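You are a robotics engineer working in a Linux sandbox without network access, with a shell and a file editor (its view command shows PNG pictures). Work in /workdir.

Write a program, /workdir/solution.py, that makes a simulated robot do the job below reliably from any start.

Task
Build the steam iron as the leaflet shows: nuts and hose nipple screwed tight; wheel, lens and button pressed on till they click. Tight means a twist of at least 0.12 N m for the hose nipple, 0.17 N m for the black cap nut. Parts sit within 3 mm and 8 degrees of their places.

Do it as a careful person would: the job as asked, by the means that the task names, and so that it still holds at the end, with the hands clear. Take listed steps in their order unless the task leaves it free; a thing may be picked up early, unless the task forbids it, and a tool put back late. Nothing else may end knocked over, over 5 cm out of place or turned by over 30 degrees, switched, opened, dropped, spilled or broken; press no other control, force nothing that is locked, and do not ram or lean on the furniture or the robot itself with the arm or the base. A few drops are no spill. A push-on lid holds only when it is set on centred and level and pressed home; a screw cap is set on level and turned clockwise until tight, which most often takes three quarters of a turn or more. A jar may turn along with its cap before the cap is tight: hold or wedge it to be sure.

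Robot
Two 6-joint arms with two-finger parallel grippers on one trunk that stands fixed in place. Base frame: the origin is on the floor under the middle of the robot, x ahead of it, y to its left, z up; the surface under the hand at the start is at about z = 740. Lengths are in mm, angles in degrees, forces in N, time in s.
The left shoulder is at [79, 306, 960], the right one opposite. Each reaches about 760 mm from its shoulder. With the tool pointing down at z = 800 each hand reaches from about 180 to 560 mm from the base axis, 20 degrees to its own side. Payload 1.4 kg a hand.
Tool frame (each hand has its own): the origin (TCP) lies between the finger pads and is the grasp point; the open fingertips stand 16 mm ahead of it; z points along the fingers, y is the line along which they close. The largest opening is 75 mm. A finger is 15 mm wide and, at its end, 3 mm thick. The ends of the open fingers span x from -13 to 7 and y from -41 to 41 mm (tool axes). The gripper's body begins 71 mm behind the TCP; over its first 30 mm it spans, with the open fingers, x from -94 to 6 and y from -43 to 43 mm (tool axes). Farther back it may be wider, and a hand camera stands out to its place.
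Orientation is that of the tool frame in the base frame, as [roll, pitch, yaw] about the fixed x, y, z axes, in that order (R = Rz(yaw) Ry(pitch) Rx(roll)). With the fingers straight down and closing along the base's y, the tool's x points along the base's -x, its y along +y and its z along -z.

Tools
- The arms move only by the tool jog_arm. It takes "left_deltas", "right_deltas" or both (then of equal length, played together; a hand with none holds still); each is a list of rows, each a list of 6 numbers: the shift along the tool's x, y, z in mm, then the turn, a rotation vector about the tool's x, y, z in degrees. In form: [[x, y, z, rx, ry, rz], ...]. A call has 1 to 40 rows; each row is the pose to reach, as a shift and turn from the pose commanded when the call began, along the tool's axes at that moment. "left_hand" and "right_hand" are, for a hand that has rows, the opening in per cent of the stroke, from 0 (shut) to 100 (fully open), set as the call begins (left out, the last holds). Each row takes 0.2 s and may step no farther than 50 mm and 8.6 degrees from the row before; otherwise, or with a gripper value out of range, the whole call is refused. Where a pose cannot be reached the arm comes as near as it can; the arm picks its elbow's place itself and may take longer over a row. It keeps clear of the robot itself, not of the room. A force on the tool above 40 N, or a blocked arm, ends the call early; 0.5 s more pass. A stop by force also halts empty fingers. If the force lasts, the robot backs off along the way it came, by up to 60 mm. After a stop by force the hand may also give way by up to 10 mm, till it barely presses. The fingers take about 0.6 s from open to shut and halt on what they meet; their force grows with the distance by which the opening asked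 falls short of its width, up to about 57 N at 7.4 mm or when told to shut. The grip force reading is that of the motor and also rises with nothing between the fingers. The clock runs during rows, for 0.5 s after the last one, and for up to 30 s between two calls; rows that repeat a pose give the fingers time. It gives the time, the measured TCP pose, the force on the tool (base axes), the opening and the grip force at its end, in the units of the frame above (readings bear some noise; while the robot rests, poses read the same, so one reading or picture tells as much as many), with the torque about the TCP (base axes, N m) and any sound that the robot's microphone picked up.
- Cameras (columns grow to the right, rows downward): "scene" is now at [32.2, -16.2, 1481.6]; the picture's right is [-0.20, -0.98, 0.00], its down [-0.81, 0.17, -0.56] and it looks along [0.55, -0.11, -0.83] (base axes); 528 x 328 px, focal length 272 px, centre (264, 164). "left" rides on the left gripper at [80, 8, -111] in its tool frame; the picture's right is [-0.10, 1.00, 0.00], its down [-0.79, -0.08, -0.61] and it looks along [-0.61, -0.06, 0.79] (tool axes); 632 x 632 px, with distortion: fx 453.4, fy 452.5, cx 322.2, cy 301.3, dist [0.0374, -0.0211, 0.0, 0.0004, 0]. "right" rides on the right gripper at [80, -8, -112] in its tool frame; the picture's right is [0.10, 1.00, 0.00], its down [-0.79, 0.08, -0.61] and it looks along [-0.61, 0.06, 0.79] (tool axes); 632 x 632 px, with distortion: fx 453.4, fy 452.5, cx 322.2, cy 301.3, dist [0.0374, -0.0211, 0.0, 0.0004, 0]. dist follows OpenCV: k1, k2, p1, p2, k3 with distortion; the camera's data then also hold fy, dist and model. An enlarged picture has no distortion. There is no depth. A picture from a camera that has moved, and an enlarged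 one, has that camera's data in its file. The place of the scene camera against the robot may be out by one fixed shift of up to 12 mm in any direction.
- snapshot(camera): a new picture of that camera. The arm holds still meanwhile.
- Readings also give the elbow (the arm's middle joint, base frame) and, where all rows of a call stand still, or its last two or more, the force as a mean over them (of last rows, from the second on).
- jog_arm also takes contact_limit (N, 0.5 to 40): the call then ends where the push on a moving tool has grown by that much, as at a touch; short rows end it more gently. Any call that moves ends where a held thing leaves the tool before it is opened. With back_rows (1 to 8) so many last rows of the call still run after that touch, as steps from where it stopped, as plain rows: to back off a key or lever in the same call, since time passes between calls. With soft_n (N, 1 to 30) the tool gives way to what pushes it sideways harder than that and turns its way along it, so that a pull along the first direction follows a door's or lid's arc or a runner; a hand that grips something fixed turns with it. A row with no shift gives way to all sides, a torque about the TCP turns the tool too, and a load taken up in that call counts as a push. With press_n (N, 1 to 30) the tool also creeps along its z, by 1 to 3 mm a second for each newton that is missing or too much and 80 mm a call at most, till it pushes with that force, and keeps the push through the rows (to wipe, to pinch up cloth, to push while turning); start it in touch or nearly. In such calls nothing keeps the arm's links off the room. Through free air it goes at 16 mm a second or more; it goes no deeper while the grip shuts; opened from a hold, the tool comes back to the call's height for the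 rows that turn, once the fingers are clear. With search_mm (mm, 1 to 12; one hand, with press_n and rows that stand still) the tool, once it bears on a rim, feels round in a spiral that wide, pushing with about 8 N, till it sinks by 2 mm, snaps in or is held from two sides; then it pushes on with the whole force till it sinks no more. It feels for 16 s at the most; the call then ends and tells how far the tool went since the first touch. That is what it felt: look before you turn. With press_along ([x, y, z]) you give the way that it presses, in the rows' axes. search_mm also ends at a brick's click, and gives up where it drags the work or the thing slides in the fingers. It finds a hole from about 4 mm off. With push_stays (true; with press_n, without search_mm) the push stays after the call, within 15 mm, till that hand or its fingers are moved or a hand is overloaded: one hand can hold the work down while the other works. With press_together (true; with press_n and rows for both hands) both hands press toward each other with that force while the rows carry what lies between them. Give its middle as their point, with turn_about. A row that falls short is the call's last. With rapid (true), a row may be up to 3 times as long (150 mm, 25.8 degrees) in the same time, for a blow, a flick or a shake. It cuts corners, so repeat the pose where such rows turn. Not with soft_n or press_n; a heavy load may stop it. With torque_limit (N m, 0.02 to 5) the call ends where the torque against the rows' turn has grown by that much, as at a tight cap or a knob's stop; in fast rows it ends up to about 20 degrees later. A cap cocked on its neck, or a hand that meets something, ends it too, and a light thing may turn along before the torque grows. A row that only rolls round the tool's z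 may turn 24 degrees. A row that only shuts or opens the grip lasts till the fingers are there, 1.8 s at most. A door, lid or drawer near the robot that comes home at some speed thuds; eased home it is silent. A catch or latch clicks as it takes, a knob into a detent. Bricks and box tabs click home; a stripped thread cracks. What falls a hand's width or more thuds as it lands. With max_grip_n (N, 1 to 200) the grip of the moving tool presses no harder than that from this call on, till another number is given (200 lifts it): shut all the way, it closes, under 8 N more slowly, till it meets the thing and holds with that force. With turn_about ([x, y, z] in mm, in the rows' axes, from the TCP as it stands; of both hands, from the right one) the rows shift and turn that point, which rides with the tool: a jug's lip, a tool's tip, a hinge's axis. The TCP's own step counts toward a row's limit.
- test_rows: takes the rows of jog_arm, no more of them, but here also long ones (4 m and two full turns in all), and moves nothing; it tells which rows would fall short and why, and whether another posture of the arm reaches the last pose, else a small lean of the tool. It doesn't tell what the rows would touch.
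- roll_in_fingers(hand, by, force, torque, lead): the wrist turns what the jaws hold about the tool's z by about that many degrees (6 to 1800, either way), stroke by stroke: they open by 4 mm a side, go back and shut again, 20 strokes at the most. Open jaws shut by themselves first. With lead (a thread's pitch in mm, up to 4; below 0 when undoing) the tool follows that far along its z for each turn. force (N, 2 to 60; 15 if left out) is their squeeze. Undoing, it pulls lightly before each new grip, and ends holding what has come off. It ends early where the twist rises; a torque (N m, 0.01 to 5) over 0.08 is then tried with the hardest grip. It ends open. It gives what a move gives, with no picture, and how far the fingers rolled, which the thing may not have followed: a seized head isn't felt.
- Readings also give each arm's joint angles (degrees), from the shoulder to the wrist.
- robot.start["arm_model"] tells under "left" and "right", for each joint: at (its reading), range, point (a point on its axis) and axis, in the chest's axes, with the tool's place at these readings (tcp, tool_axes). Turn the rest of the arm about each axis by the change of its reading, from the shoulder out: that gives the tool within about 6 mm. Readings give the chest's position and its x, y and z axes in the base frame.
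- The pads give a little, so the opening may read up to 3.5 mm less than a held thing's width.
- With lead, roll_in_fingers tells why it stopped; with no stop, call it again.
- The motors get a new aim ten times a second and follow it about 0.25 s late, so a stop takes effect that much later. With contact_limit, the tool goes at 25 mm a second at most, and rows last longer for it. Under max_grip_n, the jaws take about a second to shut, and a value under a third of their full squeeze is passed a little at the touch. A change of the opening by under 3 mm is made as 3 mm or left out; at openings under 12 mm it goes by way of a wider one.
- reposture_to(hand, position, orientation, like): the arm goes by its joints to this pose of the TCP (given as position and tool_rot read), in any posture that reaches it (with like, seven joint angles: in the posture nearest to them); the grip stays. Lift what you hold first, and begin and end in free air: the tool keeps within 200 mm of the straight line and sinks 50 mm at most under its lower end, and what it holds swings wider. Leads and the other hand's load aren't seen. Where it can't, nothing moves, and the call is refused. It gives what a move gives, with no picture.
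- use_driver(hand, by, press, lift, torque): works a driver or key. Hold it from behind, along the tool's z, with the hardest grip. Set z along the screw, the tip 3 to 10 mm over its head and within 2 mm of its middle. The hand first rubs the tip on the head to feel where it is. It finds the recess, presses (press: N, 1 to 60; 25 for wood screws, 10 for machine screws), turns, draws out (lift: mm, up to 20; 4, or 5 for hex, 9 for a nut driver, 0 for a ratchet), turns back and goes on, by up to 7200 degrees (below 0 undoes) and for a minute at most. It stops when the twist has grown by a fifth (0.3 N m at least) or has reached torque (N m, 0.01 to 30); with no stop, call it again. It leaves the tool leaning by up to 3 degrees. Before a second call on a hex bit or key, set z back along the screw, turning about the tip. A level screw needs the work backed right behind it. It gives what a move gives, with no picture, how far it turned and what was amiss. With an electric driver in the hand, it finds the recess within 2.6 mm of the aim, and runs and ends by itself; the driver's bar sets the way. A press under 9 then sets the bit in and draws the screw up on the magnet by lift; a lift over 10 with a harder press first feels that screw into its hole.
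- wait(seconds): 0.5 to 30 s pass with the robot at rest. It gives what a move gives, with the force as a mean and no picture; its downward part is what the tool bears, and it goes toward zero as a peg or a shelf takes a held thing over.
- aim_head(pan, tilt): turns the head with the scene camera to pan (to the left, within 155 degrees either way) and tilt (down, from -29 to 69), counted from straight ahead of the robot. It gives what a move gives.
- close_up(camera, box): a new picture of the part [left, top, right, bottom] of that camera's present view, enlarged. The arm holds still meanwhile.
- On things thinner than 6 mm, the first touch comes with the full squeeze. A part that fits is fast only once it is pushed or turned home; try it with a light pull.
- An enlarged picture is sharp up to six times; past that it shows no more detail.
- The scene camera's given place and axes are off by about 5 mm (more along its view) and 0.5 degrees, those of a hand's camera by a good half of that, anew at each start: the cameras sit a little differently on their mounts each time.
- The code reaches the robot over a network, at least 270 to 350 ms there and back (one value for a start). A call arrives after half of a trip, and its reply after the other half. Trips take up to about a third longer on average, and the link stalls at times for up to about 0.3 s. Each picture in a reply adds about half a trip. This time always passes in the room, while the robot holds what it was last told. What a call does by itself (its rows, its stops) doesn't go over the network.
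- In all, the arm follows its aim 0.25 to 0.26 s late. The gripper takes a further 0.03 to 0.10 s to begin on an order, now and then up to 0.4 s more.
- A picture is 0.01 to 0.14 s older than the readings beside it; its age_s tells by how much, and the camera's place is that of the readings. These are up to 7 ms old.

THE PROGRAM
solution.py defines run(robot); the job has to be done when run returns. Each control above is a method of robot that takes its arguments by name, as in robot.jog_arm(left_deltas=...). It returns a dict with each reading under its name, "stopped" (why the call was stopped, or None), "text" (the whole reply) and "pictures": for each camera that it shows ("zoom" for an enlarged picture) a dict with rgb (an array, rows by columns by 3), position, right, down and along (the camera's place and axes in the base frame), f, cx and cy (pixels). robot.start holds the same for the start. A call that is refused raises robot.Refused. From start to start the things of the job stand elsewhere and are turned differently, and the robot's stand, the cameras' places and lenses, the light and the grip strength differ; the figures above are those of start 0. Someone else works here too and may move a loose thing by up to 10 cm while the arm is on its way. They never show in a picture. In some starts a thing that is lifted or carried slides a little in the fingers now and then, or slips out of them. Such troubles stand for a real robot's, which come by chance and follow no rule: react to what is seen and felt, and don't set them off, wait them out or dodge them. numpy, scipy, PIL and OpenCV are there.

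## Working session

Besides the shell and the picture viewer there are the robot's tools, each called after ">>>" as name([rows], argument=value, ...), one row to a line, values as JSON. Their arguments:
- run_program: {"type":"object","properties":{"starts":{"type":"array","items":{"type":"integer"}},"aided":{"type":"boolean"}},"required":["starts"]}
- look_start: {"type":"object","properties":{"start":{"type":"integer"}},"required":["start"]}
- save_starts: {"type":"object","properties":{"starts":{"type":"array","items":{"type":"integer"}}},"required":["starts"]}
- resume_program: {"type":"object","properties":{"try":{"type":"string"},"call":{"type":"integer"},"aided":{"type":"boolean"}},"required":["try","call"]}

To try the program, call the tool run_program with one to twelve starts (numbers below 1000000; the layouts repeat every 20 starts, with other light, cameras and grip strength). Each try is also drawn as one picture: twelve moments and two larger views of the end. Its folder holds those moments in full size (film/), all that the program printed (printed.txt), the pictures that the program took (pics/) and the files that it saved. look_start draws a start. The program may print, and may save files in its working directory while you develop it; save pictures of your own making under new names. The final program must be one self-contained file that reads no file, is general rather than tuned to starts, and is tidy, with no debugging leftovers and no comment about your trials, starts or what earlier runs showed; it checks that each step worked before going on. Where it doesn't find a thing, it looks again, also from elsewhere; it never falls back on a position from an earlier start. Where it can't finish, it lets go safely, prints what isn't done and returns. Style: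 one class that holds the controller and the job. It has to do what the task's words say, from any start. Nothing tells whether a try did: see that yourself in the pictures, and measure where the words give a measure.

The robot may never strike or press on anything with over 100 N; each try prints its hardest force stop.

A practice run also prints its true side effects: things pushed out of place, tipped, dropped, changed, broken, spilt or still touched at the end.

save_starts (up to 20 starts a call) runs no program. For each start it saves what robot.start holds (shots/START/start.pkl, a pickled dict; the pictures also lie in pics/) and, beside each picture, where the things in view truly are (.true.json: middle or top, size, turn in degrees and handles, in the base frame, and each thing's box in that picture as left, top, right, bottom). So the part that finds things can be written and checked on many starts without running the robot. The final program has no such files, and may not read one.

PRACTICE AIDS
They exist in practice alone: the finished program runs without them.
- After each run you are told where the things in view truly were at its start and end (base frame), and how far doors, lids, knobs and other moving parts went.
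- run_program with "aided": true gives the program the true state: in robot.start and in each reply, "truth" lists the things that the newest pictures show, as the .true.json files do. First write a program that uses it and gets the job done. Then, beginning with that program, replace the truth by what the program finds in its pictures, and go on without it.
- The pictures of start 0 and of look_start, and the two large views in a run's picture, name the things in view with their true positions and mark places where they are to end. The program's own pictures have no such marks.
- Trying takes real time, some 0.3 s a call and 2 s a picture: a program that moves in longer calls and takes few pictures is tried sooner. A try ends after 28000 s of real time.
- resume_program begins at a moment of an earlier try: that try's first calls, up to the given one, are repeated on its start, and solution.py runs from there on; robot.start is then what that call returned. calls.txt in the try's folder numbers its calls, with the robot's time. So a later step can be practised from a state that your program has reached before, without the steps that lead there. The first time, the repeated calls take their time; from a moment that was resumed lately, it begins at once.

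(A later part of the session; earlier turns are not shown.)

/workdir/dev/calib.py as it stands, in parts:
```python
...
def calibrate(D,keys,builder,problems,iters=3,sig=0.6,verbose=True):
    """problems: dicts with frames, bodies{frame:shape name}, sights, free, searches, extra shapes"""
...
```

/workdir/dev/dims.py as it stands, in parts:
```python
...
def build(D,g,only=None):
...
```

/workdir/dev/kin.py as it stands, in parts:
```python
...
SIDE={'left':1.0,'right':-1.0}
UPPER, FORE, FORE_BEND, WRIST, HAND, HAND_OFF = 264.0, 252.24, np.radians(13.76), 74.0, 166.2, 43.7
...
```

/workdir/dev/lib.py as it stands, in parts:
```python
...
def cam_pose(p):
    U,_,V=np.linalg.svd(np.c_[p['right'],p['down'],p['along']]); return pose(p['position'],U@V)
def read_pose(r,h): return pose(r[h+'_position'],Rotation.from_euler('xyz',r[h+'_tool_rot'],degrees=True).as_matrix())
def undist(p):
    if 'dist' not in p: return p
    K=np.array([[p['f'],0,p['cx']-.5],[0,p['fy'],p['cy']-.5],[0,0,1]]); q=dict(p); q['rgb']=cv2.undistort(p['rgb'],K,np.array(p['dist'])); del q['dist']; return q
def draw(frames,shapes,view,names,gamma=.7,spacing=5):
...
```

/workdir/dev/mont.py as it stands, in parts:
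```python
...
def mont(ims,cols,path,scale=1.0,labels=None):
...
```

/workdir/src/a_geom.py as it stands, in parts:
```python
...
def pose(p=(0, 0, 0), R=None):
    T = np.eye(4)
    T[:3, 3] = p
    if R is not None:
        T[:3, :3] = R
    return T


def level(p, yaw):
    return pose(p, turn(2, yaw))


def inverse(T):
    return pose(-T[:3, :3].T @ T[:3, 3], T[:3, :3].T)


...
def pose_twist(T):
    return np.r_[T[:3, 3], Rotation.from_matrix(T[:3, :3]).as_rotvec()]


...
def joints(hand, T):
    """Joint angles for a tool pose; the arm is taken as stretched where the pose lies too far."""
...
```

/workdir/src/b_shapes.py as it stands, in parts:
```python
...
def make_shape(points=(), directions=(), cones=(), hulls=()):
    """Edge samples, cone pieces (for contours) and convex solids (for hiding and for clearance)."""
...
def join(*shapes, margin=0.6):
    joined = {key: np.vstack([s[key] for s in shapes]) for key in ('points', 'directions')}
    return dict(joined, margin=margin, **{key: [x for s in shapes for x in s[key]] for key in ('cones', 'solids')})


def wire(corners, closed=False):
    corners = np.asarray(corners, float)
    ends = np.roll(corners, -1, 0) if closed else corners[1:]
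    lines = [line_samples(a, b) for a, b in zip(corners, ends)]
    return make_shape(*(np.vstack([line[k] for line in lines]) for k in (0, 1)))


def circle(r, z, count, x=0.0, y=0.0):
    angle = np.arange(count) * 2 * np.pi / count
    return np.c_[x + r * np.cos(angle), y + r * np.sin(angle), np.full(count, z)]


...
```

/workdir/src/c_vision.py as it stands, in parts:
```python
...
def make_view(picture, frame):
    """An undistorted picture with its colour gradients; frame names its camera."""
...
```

View /tmp/a.png

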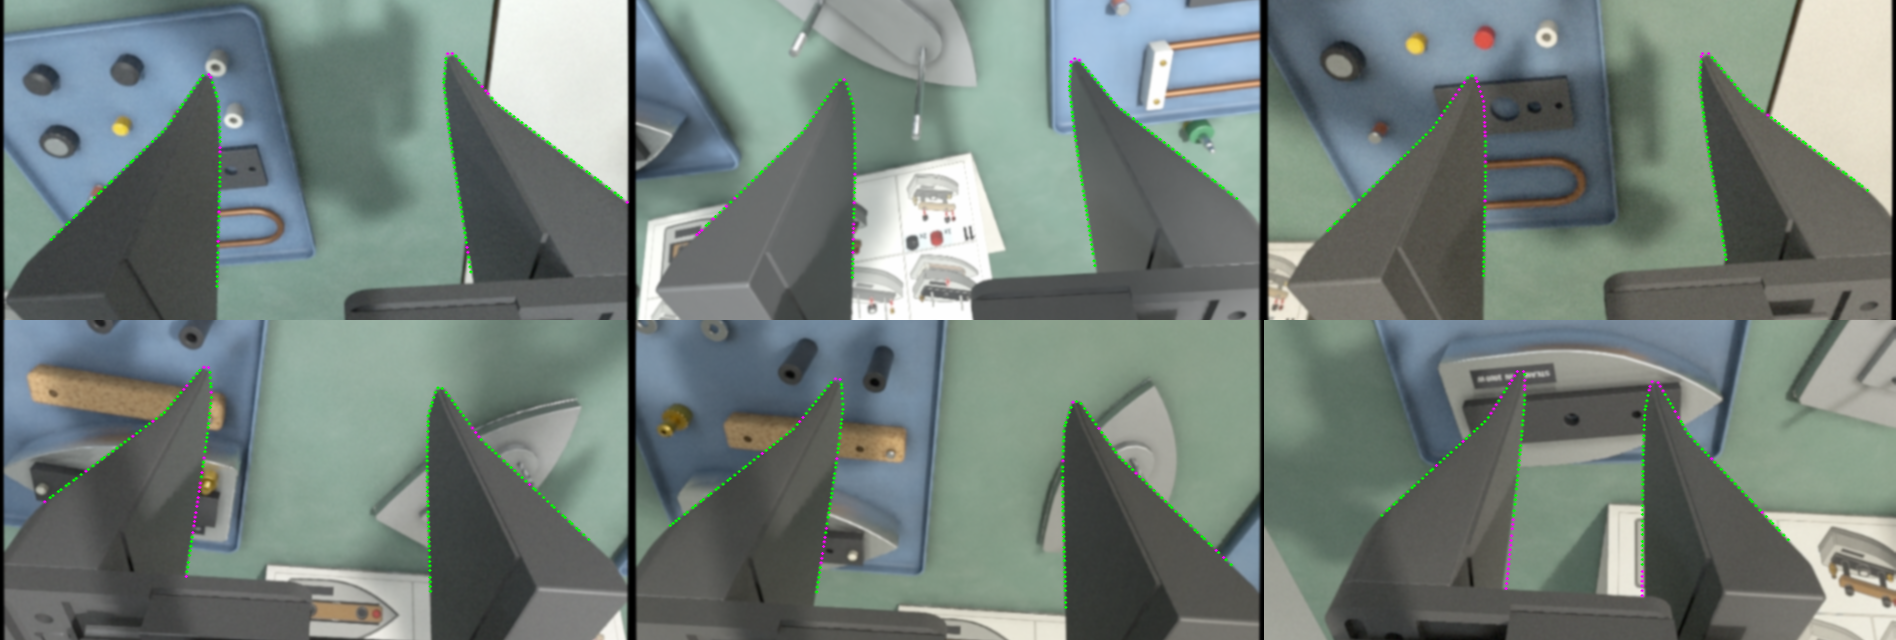

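```bash
cd /workdir; cat > src/d_gripper.py <<'E'


# ----------------------------------------------------------------------------- the gripper (tool frame)

def finger_outline(width):
    """The contours of both fingers as their own camera sees them."""
    fingers = []
    for s in (1, -1):
        outer = [(6.5, s * (width / 2 + y), z) for y, z in ((22.2, -48), (14.7, -30), (7.2, -12), (5.1, 0), (2.5, 14.5))]
        inner = [(x, s * width / 2, z) for x, z in ((6.5, 14.5), (-4.5, 15.5), (-14, 6), (-22, -5), (-30, -18), (-39, -32))]
        fingers.append(wire(outer + inner))
    return join(*fingers)


def cuboid(xs, ys, zs):
    return np.array([(x, y, z) for x in xs for y in ys for z in zs], float)


def gripper_shape(hand, width, with_camera=False):
    """The solids of fingers, carriage, body and wrist; the camera on its stalk is left out of its own view."""
    sections = ((15.5, -5, 2.5), (0, -18, 5.2), (-12, -26, 7.3), (-50, -56, 23), (-66, -94, 23))
    hulls = [np.vstack([cuboid((x, 6.5), (s * width / 2, s * (width / 2 + y)), (z,)) for z, x, y in pair])
             for s in (1, -1) for pair in zip(sections, sections[1:])]
    hulls += [cuboid((-94, 6.5), (-width / 2 - 10, width / 2 + 10), (-63, -75)), cuboid((-94, 6.5), (-44, 44), (-71, -101)),
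              np.vstack([circle(35, z, 10, -HAND[0]) for z in (-101, -270)])]
    if with_camera:
        y = 8 * SIDE[hand]
        hulls += [cuboid((-15, 85), (y - 10, y + 10), (-112, -140)), cuboid((67, 108), (y - 17, y + 17), (-100, -142))]
    return dict(make_shape(hulls=hulls), margin=1.0)
E
cd dev; cat > cal_sole.py <<'E'
from calib import *
import dims
from dims import D
P=[]
def mount(s,h):
    p=undist(s['pictures'][h]); C=inverse(read_pose(s,h))@cam_pose(p); v=make_view(p,'cam')
    fr,su,_=fit({'f':(None,np.eye(4)),'cam':(None,C)},{'f':finger_outline(75)},[(v,'f')],{'cam':[3]*3+[.005]*3},[(v,['f'],40,(0,))])
    return C,fr['cam'][1]
TR={1:(348,-3,-11),9:(379,88,-142),15:(363,-16,-65)}
for r,(x,y,a) in TR.items():
    _,pics,_=pickle.load(open(f'/workdir/runs/005_start{r}/data.pkl','rb')); s=pickle.load(open(f'/workdir/shots/{r}/start.pkl','rb'))
    M={h:mount(s,h) for h in SIDE}; B=level((x,y,740),np.radians(a))@pose((15,0,0))
    for k,p in pics.items():
        if k.startswith('sole_'):
            h=k.split('_')[1]; v=make_view(undist(p),'cam'); T=cam_pose(p)@inverse(M[h][0])
            P.append(dict(name=(r,k),h=h,frames={'sole':(None,B),'tool':(None,T),'cam':('tool',M[h][1])},bodies={'sole':'soleplate'},extra={'tool':gripper_shape(h,75)},sights=[(v,'sole')],free={'tool':[8]*3+[.06]*3},searches=[(v,['sole'],70,np.radians([-6,-3,0,3,6]))]))
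        if k=='s_soleplate':
            v=make_view(p,'cam'); P.append(dict(name=(r,k),frames={'sole':(None,B),'cam':(None,cam_pose(p))},bodies={'sole':'soleplate'},sights=[(v,'sole')],free={'cam':[8]*3+[.008]*3},searches=[(v,['sole'],50,(0,))]))
calibrate(D,['sole_x','sole_y','sole_z','pad','stud'],lambda D:dims.build(D,globals(),['soleplate']),P,6,0.8)
for p in P:
    if 'h' in p:
        T0,T1=p['frames']['tool'][1],p['fitted']['tool'][1]; q0,q1=joints(p['h'],T0),joints(p['h'],T1)
        print(p['name'],'q',np.degrees(q0).round(0),'dp',(T1-T0)[:3,3].round(1),'dr',np.degrees(T0[:3,:3]@pose_twist(inverse(T0)@T1)[3:]).round(1),'dq',np.degrees(q1-q0).round(1),round(p['support'][0][0],2))
mont([draw(p['fitted'],p['shapes'],p['sights'][0][0],['sole'])[:420] for p in P[:12:2]],3,'/tmp/a.png')
pickle.dump(D,open('D.pkl','wb'))
E
time python3 cal_sole.py
```

```text
it 0 support 0.726 max step 2.01
it 1 support 0.752 max step 0.83
it 2 support 0.757 max step 0.32
it 3 support 0.759 max step 0.17
it 4 support 0.76 max step 0.17
it 5 support 0.76 max step 0.21
[0.82 0.73 0.74 0.79 0.8  0.78 0.75 0.82 0.76 0.72 0.73 0.8  0.75 0.83 0.7  0.74 0.72 0.82 0.78 0.75 0.72 0.77 0.8  0.74 0.78 0.72 0.73 0.69]
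sole_x [-115.69, 91.35, 87.58] +- [0.1, 0.05, 0.22]
sole_y [12.82, 26.54, 37.3, 45.53, 50.91, 54.0, 54.9, 54.46, 53.54, 52.04, 48.07] +- [0.06, 0.05, 0.05, 0.05, 0.04, 0.04, 0.04, 0.04, 0.05, 0.08, 0.19]
sole_z [12.86, 1.09] +- [0.33, 0.33]
pad [-61.83, 57.92, 21.33, 21.49] +- [0.05, 0.05, 0.02, 0.32]
stud [2.57, 139.98, 140.69, 2.04, 119.15] +- [0.01, 0.38, 0.33, 0.04, 0.33]
(1, 'sole_left_0') q [-47.  28.  77.  74.   1.   0.] dp [ 0.5 -6.8 -3. ] dr [ 0.3 -2.8  1.5] dq [-1.4 -0.4  1.1 -2.3 -2.3 -2.8] 0.73
(1, 'sole_right_0') q [46. 27. 79. 73. -1. -1.] dp [ 1.2  1.6 -2.9] dr [ 0.5 -1.1 -1. ] dq [ 0.1 -0.6  1.3 -1.8  0.5  1.1] 0.74
(1, 'sole_right_1') q [47. 29. 77. 74. -1. 51.] dp [ 2.1  1.2 -3.2] dr [-0.1 -1.1 -1.3] dq [ 0.2 -0.3  1.  -1.4  0.9  1.5] 0.79
(1, 'sole_right_2') q [ 45.  28.  77.  74.  -1. -51.] dp [ 2.2  2.  -1.8] dr [ 0.5 -0.9 -1. ] dq [ 0.  -0.1  0.5 -1.4  0.3  1.1] 0.8
(1, 'sole_left_3') q [-45.  33.  70.  76.   1. 101.] dp [-0.2 -4.9  0.7] dr [ 0.2 -2.4  1.5] dq [-1.3 -0.5  1.1 -2.1 -2.  -2.7] 0.78
(1, 'sole_right_3') q [ 48.  32.  72.  75.  -1. 101.] dp [-0.6  1.5 -2.4] dr [ 0.5 -0.9 -1. ] dq [ 0.4 -1.   2.1 -2.1  0.4  1.3] 0.75
(1, 'sole_right_4') q [  44.   32.   72.   75.   -0. -101.] dp [ 1.8  2.6 -1. ] dr [ 0.5 -0.9 -1.2] dq [ 0.2 -0.   0.4 -1.3  0.3  1.4] 0.82
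(1, 'sole_right_5') q [ 45.   9. 111.  31.  -1.  -1.] dp [ 1.7 -0.6 -2.4] dr [ 0.3 -0.7 -1.3] dq [-0.  -0.2  1.1 -1.6  0.8  1. ] 0.76
(1, 'sole_left_6') q [-46. -14. 149.   6.   1.   0.] dp [ 2.  -4.   1.6] dr [-0.4 -1.5  2.4] dq [-1.7  0.   0.3 -1.6 -3.2 -2.6] 0.72
(1, 'sole_right_6') q [ 46. -16. 150.   6.  -1.  -1.] dp [ 1.9 -0.3 -0.8] dr [ 0.4 -0.5 -1. ] dq [-0.  -0.   0.6 -1.2  0.7  0.6] 0.73
(9, 'sole_left_0') q [-34.  20.  89.  70.   1.   1.] dp [-1.4 -4.5 -0.7] dr [ 1.2 -2.3 -1.7] dq [-2.  -0.9  1.1 -1.5 -2.3 -0.2] 0.75
(9, 'sole_left_3') q [-32.  24.  83.  71.   1. 102.] dp [-1.3 -6.5  2.7] dr [ 0.8 -2.1 -2. ] dq [-1.7 -1.1  1.4 -1.6 -1.8  0.3] 0.83
(9, 'sole_right_5') q [51. 27. 87. 37. -0.  1.] dp [-4.  -2.6 -3.3] dr [-1.  -1.1  0.3] dq [ 0.8 -0.8  1.9 -1.   1.6 -0.3] 0.7
(9, 'sole_left_6') q [-33. -24. 155.  10.   1.   1.] dp [-1.3 -1.   1.5] dr [ 1.9 -2.2 -0.4] dq [-2.7 -1.   0.6 -0.3 -3.6 -0. ] 0.74
(9, 'sole_right_6') q [ 51.   4. 131.   4.  -1.  -0.] dp [-1.8 -4.1 -2.9] dr [-1.  -1.1 -0. ] dq [ 0.5 -0.5  1.3 -0.8  1.5 -0.5] 0.72
(15, 'sole_left_0') q [-46.  33.  69.  77.   1.   1.] dp [ -0.8 -12.4  -2.7] dr [ 0.1 -4.2 -0.9] dq [-2.6 -0.8  1.4 -3.4 -3.2 -1.5] 0.78
(15, 'sole_right_0') q [43. 28. 78. 73. -1. -1.] dp [-2.3 -0.2 -1.1] dr [ 0.3 -0.8 -3.3] dq [ 0.  -1.2  2.  -1.5  0.5  3.4] 0.75
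(15, 'sole_right_1') q [44. 29. 76. 74. -1. 51.] dp [ 0.5  0.4 -2.5] dr [ 0.  -1.  -3.8] dq [ 0.1 -1.2  2.2 -1.7  0.8  3.9] 0.72
(15, 'sole_right_2') q [ 42.  29.  76.  75.  -1. -51.] dp [-2.9 -2.6 -0.9] dr [ 0.4 -0.9 -3.2] dq [-0.1 -1.5  2.4 -1.9  0.3  3.1] 0.77
(15, 'sole_left_3') q [-45.  39.  60.  80.   1. 101.] dp [ -0.8 -12.7   3.1] dr [ 0.2 -3.7 -1. ] dq [-2.3 -0.7  1.1 -2.8 -2.8 -1.1] 0.8
(15, 'sole_right_3') q [ 46.  32.  71.  76.  -1. 101.] dp [ 0.7  0.3 -2.1] dr [ 0.1 -0.8 -3.4] dq [ 0.3 -1.2  2.2 -1.7  0.6  3.7] 0.74
(15, 'sole_right_4') q [  42.   33.   71.   76.   -0. -101.] dp [-1.  -4.2 -0.3] dr [ 0.5 -0.7 -3.2] dq [-0.2 -1.2  2.  -1.6  0.1  3. ] 0.78
(15, 'sole_right_5') q [ 43.  10. 110.  31.  -1.  -1.] dp [-1.5 -3.  -1. ] dr [ 1.2  0.3 -3.1] dq [-0.3 -1.   1.6 -1.2  0.4  2.9] 0.72
(15, 'sole_left_6') q [-46.  -9. 146.   4.   1.   1.] dp [ 1.7 -9.3  6.6] dr [ 0. -3.  1.] dq [-3.  -0.2 -0.4 -1.4 -4.3 -1.6] 0.73
(15, 'sole_right_6') q [ 43. -15. 150.   6.  -1.  -1.] dp [-1.2 -1.5  0.7] dr [ 1.2  0.9 -2.9] dq [-0.2 -0.7  0.4  0.2  0.5  3. ] 0.69
real	0m10.122s
user	0m9.750s
sys	0m0.496s
```

View /tmp/a.png

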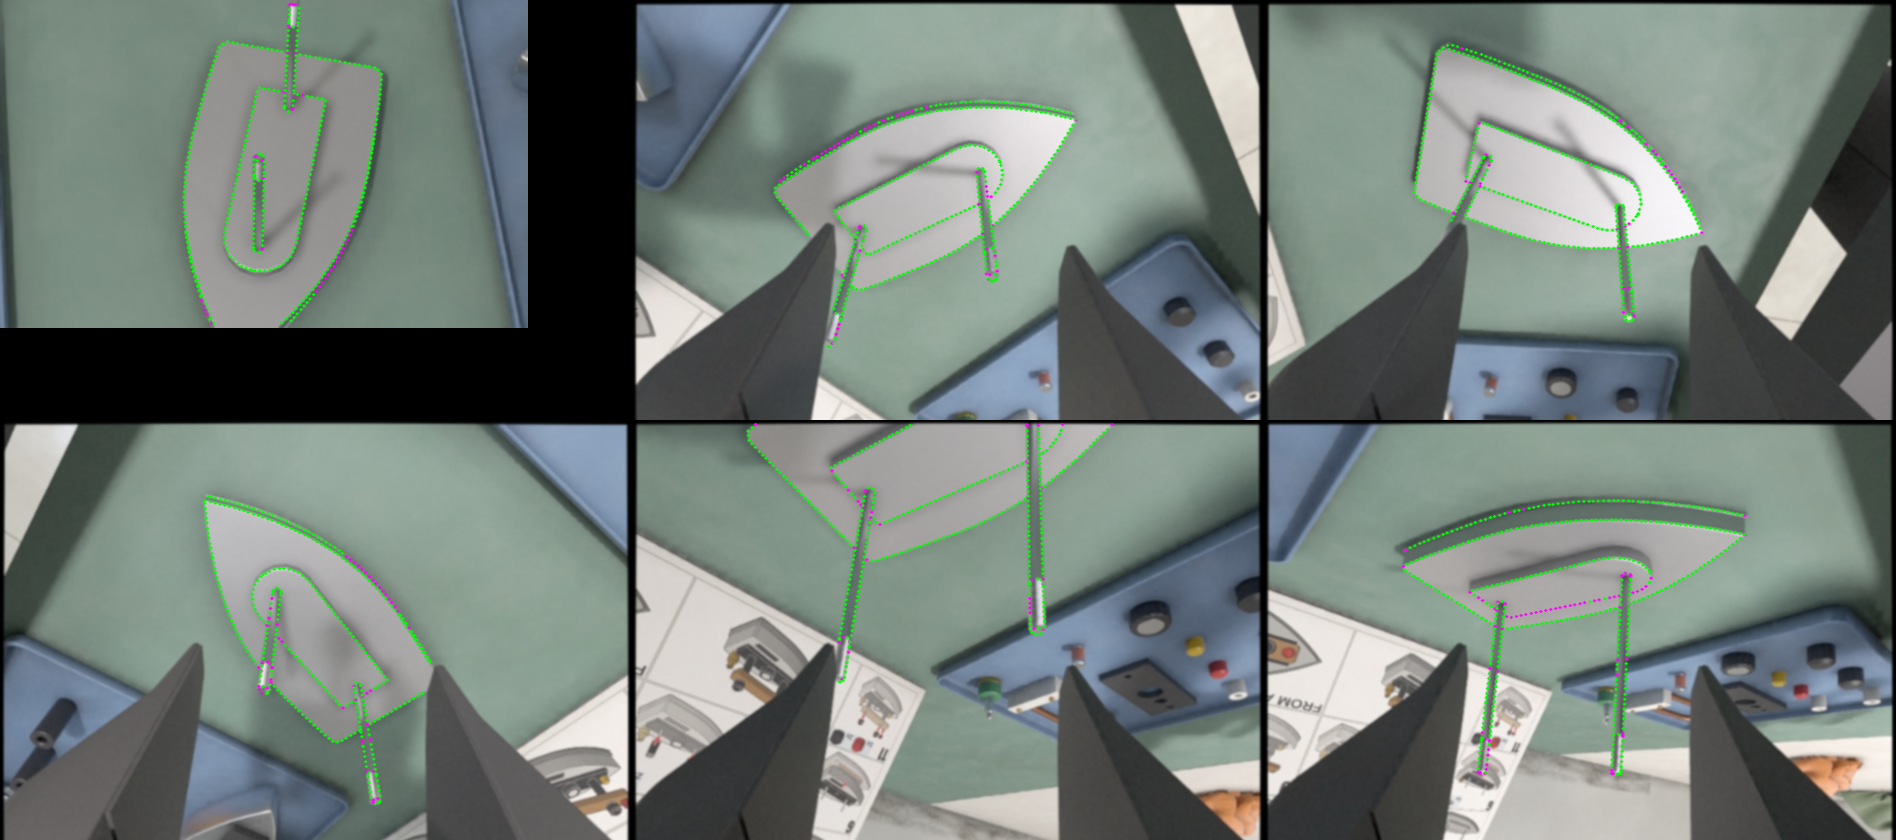

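```bash
cd /workdir && ls -la . src dev runs && wc -l src/* dev/*.py
```

```text
.:
total 44
drwxr-xr-x  8 agent agent 4096 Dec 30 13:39 .
drwxr-xr-x 22 root  root  4096 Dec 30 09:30 ..
drwxr-xr-x  2 agent agent 4096 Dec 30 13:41 dev
drwxr-xr-x  2 agent agent 4096 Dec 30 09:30 pics
drwxr-xr-x 10 agent agent 4096 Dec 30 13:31 runs
drwxr-xr-x 26 agent agent 4096 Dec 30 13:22 shots
-rw-r--r--  1 agent agent 5753 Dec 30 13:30 solution.py
drwxr-xr-x  2 agent agent 4096 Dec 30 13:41 src
drwxr-xr-x  3 agent agent 4096 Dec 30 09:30 start0

dev:
total 52
drwxr-xr-x 2 agent agent 4096 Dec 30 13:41 .
drwxr-xr-x 8 agent agent 4096 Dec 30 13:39 ..
-rw-r--r-- 1 agent agent 1742 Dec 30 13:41 D.pkl
-rw-r--r-- 1 agent agent 1655 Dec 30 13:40 cal_finger.py
-rw-r--r-- 1 agent agent 1886 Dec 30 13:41 cal_sole.py
-rw-r--r-- 1 agent agent 2789 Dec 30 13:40 calib.py
-rw-r--r-- 1 agent agent 1891 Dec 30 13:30 common.py
-rw-r--r-- 1 agent agent 3815 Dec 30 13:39 dims.py
-rw-r--r-- 1 agent agent 1219 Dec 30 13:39 finger.py
-rw-r--r-- 1 agent agent 1950 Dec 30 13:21 kin.py
-rw-r--r-- 1 agent agent 1204 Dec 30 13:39 lib.py
-rw-r--r-- 1 agent agent  593 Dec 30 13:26 mont.py
-rw-r--r-- 1 agent agent 1656 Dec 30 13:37 rect.py

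runs:
total 40
drwxr-xr-x 10 agent agent 4096 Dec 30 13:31 .
drwxr-xr-x  8 agent agent 4096 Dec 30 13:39 ..
drwxr-xr-x  4 agent agent 4096 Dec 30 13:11 002_start7
drwxr-xr-x  4 agent agent 4096 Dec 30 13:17 003_start7
drwxr-xr-x  4 agent agent 4096 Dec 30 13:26 005_start1
drwxr-xr-x  4 agent agent 4096 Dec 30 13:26 005_start15
drwxr-xr-x  4 agent agent 4096 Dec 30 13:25 005_start9
drwxr-xr-x  4 agent agent 4096 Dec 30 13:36 006_start1
drwxr-xr-x  4 agent agent 4096 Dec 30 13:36 006_start21
drwxr-xr-x  4 agent agent 4096 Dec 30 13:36 006_start41

src:
total 32
drwxr-xr-x 2 agent agent  4096 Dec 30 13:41 .
drwxr-xr-x 8 agent agent  4096 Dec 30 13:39 ..
-rw-r--r-- 1 agent agent  3206 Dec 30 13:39 a_geom.py
-rw-r--r-- 1 agent agent  4064 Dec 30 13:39 b_shapes.py
-rw-r--r-- 1 agent agent 11720 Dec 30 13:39 c_vision.py
-rw-r--r-- 1 agent agent  1526 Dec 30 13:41 d_gripper.py
  104 src/a_geom.py
   86 src/b_shapes.py
  224 src/c_vision.py
   29 src/d_gripper.py
   24 dev/cal_finger.py
   25 dev/cal_sole.py
   40 dev/calib.py
   28 dev/common.py
   45 dev/dims.py
   21 dev/finger.py
   36 dev/kin.py
   19 dev/lib.py
   11 dev/mont.py
   23 dev/rect.py
  715 total
```

```bash
cd /workdir && cat src/a_geom.py src/b_shapes.py src/d_gripper.py
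```

```text
"""Builds the steam iron with two soft arms, guided by shape models that are fitted to camera pictures."""
import cv2
import numpy as np
from scipy.spatial import ConvexHull
from scipy.spatial.transform import Rotation

# ----------------------------------------------------------------------------- poses and arms (mm, radians)

SIDE = {'left': 1.0, 'right': -1.0}
UPPER_ARM, FOREARM, FOREARM_BEND, WRIST = 264.0, 252.24, np.radians(13.76), 74.0
HAND = np.array([43.7, 0.0, 166.2])
JOINT_LOW = np.radians([-140, -80, 16, -86, -80, -117])
JOINT_HIGH = np.radians([140, 116, 170, 86, 80, 117])
UP = np.array([0.0, 0.0, 1.0])


def turn(axis, angle):
    """Rotation matrix about the x, y or z axis (0, 1, 2)."""
    i, j = (axis + 1) % 3, (axis + 2) % 3
    R = np.eye(3)
    R[i, i] = R[j, j] = np.cos(angle)
    R[j, i] = np.sin(angle)
    R[i, j] = -R[j, i]
    return R


def pose(p=(0, 0, 0), R=None):
    T = np.eye(4)
    T[:3, 3] = p
    if R is not None:
        T[:3, :3] = R
    return T


def level(p, yaw):
    return pose(p, turn(2, yaw))


def inverse(T):
    return pose(-T[:3, :3].T @ T[:3, 3], T[:3, :3].T)


def apply(T, points):
    return np.asarray(points, float) @ T[:3, :3].T + T[:3, 3]


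def twist_pose(twist):
    return pose(twist[:3], Rotation.from_rotvec(twist[3:]).as_matrix())


def pose_twist(T):
    return np.r_[T[:3, 3], Rotation.from_matrix(T[:3, :3]).as_rotvec()]


def yaw_of(T):
    return np.arctan2(T[1, 0], T[0, 0])


def lean_of(T):
    return np.arccos(np.clip(T[2, 2], -1, 1))


def wrap(angle):
    return (angle + np.pi) % (2 * np.pi) - np.pi


def unit(v):
    return v / np.maximum(np.linalg.norm(v, axis=-1, keepdims=True), 1e-12)


def tool_pose(p, yaw, tilt=0.0):
    """Fingers down with the camera looking along yaw; tilt swings the fingertips that way."""
    return pose(p, turn(2, yaw) @ turn(1, np.pi - tilt))


def arm_base(hand):
    return np.array([60.0, 300.0 * SIDE[hand], 960.1])


def bearing(hand, p):
    d = np.asarray(p)[:2] - arm_base(hand)[:2]
    return np.arctan2(d[1], d[0])


def forward(hand, q):
    links = np.array([UPPER_ARM, FOREARM, WRIST])
    pitch = np.array([q[1], q[1] + q[2] - FOREARM_BEND, q[1] + q[2] + q[3]])
    swing = turn(2, q[0])
    R = swing @ turn(1, pitch[2]) @ turn(0, q[4]) @ turn(2, q[5])
    return pose(arm_base(hand) + swing @ [20 + links @ np.sin(pitch), 0, links @ np.cos(pitch)] + R @ HAND, R)


def joints(hand, T):
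    """Joint angles for a tool pose; the arm is taken as stretched where the pose lies too far."""
    p = T[:3, 3] - T[:3, :3] @ HAND - arm_base(hand)
    swing = np.arctan2(p[1], p[0])
    M = turn(2, -swing) @ T[:3, :3]
    pitch = np.arctan2(M[0, 2], M[2, 2]) % (2 * np.pi)
    r, z = np.hypot(p[0], p[1]) - 20 - WRIST * np.sin(pitch), p[2] - WRIST * np.cos(pitch)
    bend = np.arccos(np.clip((r * r + z * z - UPPER_ARM ** 2 - FOREARM ** 2) / (2 * UPPER_ARM * FOREARM), -1, 1))
    shoulder = np.arctan2(r, z) - np.arctan2(FOREARM * np.sin(bend), UPPER_ARM + FOREARM * np.cos(bend))
    elbow = bend + FOREARM_BEND
    return np.array([swing, shoulder, elbow, pitch - shoulder - elbow,
                     -np.arcsin(np.clip(M[1, 2], -1, 1)), np.arctan2(M[1, 0], M[1, 1])])


# ----------------------------------------------------------------------------- shapes

def line_samples(a, b):
    count = max(int(np.linalg.norm(b - a) / 0.7 + 0.37), 1)
    return a + np.outer((np.arange(count) + 0.5) / count, b - a), np.tile(unit(b - a), (count, 1))


def make_shape(points=(), directions=(), cones=(), hulls=()):
    """Edge samples, cone pieces (for contours) and convex solids (for hiding and for clearance)."""
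    solids = []
    for corners in hulls:
        planes = np.unique(ConvexHull(corners).equations.round(5), axis=0)
        centre = (np.min(corners, 0) + np.max(corners, 0)) / 2
        solids.append((planes[:, :3], planes[:, 3], centre, np.linalg.norm(corners - centre, axis=1).max()))
    return {'points': np.reshape(points, (-1, 3)), 'directions': np.reshape(directions, (-1, 3)),
            'cones': list(cones), 'solids': solids, 'margin': 0.6}


def join(*shapes, margin=0.6):
    joined = {key: np.vstack([s[key] for s in shapes]) for key in ('points', 'directions')}
    return dict(joined, margin=margin, **{key: [x for s in shapes for x in s[key]] for key in ('cones', 'solids')})


def wire(corners, closed=False):
    corners = np.asarray(corners, float)
    ends = np.roll(corners, -1, 0) if closed else corners[1:]
    lines = [line_samples(a, b) for a, b in zip(corners, ends)]
    return make_shape(*(np.vstack([line[k] for line in lines]) for k in (0, 1)))


def circle(r, z, count, x=0.0, y=0.0):
    angle = np.arange(count) * 2 * np.pi / count
    return np.c_[x + r * np.cos(angle), y + r * np.sin(angle), np.full(count, z)]


def ring(r, z, x=0.0, y=0.0):
    count = 24 + 12 * int(r / 1.9 + 0.37)
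    return make_shape(circle(r, z, count, x, y), np.cross(UP, circle(1, 0, count)))


def lathe(profile, x=0.0, y=0.0, creases=None):
    """A turned piece from its (radius, height) profile; creases picks the corners that show as rings."""
    rings = [ring(*profile[k], x, y) for k in (range(len(profile)) if creases is None else creases)]
    walls = [(a, b) for a, b in zip(profile, profile[1:]) if b[1] - a[1] > 0.3]
    return join(*rings, make_shape(cones=[(pose((x, y, 0)), a, b) for a, b in walls],
                                   hulls=[np.vstack([circle(*a, 20, x, y), circle(*b, 20, x, y)]) for a, b in walls]))


def rod(a, b, r):
    a, b = np.asarray(a, float), np.asarray(b, float)
    axis, length = unit(b - a), np.linalg.norm(b - a)
    T = pose(a, np.c_[UP, np.cross(axis, UP), axis])
    return make_shape(cones=[(T, (r, 0), (r, length))],
                      hulls=[apply(T, np.vstack([circle(r, 0, 12), circle(r, length, 12)]))])


def raised(outline, z):
    return np.c_[outline, np.full(len(outline), z)]


def mirrored(half):
    """A closed outline from its half with y >= 0."""
    return np.array(list(half) + [(x, -y) for x, y in half[::-1] if y > 0], float)


def slab(outline, z0, z1, foot=True, uprights=()):
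    top, bottom = raised(outline, z1), raised(outline, z0)
    return join(wire(top, True), *([wire(bottom, True)] if foot else []),
                *(wire([bottom[k], top[k]]) for k in uprights), make_shape(hulls=[np.vstack([top, bottom])]))


def block(x0, x1, half, z0, z1, foot=True):
    return slab(mirrored([(x0, half), (x1, half)]), z0, z1, foot, range(4))


def bar(x0, x1, half, height, radius):
    """A box with rounded edges, of which only the contours show."""
    low, high = np.array([x0, -half, 0]) + radius, np.array([x1, half, height]) - radius
    corners = np.array([(x, y, z) for z in (low[2], high[2])
                        for x, y in ((low[0], low[1]), (high[0], low[1]), (high[0], high[1]), (low[0], high[1]))])
    rods = [rod(corners[k], corners[k // 4 * 4 + (k + 1) % 4], radius) for k in range(8)]
    uprights = [lathe([(radius, low[2]), (radius, high[2])], x, y, ()) for x, y, _ in corners[:4]]
    ball = radius * unit(np.array([(x, y, z) for x in (-1, 0, 1) for y in (-1, 0, 1) for z in (-1, 0, 1)], float))
    return make_shape(cones=join(*rods, *uprights)['cones'], hulls=[(corners[:, None] + ball).reshape(-1, 3)])


# ----------------------------------------------------------------------------- the gripper (tool frame)

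def finger_outline(width):
    """The contours of both fingers as their own camera sees them."""
    fingers = []
    for s in (1, -1):
        outer = [(6.5, s * (width / 2 + y), z) for y, z in ((22.2, -48), (14.7, -30), (7.2, -12), (5.1, 0), (2.5, 14.5))]
        inner = [(x, s * width / 2, z) for x, z in ((6.5, 14.5), (-4.5, 15.5), (-14, 6), (-22, -5), (-30, -18), (-39, -32))]
        fingers.append(wire(outer + inner))
    return join(*fingers)


def cuboid(xs, ys, zs):
    return np.array([(x, y, z) for x in xs for y in ys for z in zs], float)


def gripper_shape(hand, width, with_camera=False):
    """The solids of fingers, carriage, body and wrist; the camera on its stalk is left out of its own view."""
    sections = ((15.5, -5, 2.5), (0, -18, 5.2), (-12, -26, 7.3), (-50, -56, 23), (-66, -94, 23))
    hulls = [np.vstack([cuboid((x, 6.5), (s * width / 2, s * (width / 2 + y)), (z,)) for z, x, y in pair])
             for s in (1, -1) for pair in zip(sections, sections[1:])]
    hulls += [cuboid((-94, 6.5), (-width / 2 - 10, width / 2 + 10), (-63, -75)), cuboid((-94, 6.5), (-44, 44), (-71, -101)),
              np.vstack([circle(35, z, 10, -HAND[0]) for z in (-101, -270)])]
    if with_camera:
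        y = 8 * SIDE[hand]
        hulls += [cuboid((-15, 85), (y - 10, y + 10), (-112, -140)), cuboid((67, 108), (y - 17, y + 17), (-100, -142))]
    return dict(make_shape(hulls=hulls), margin=1.0)
```

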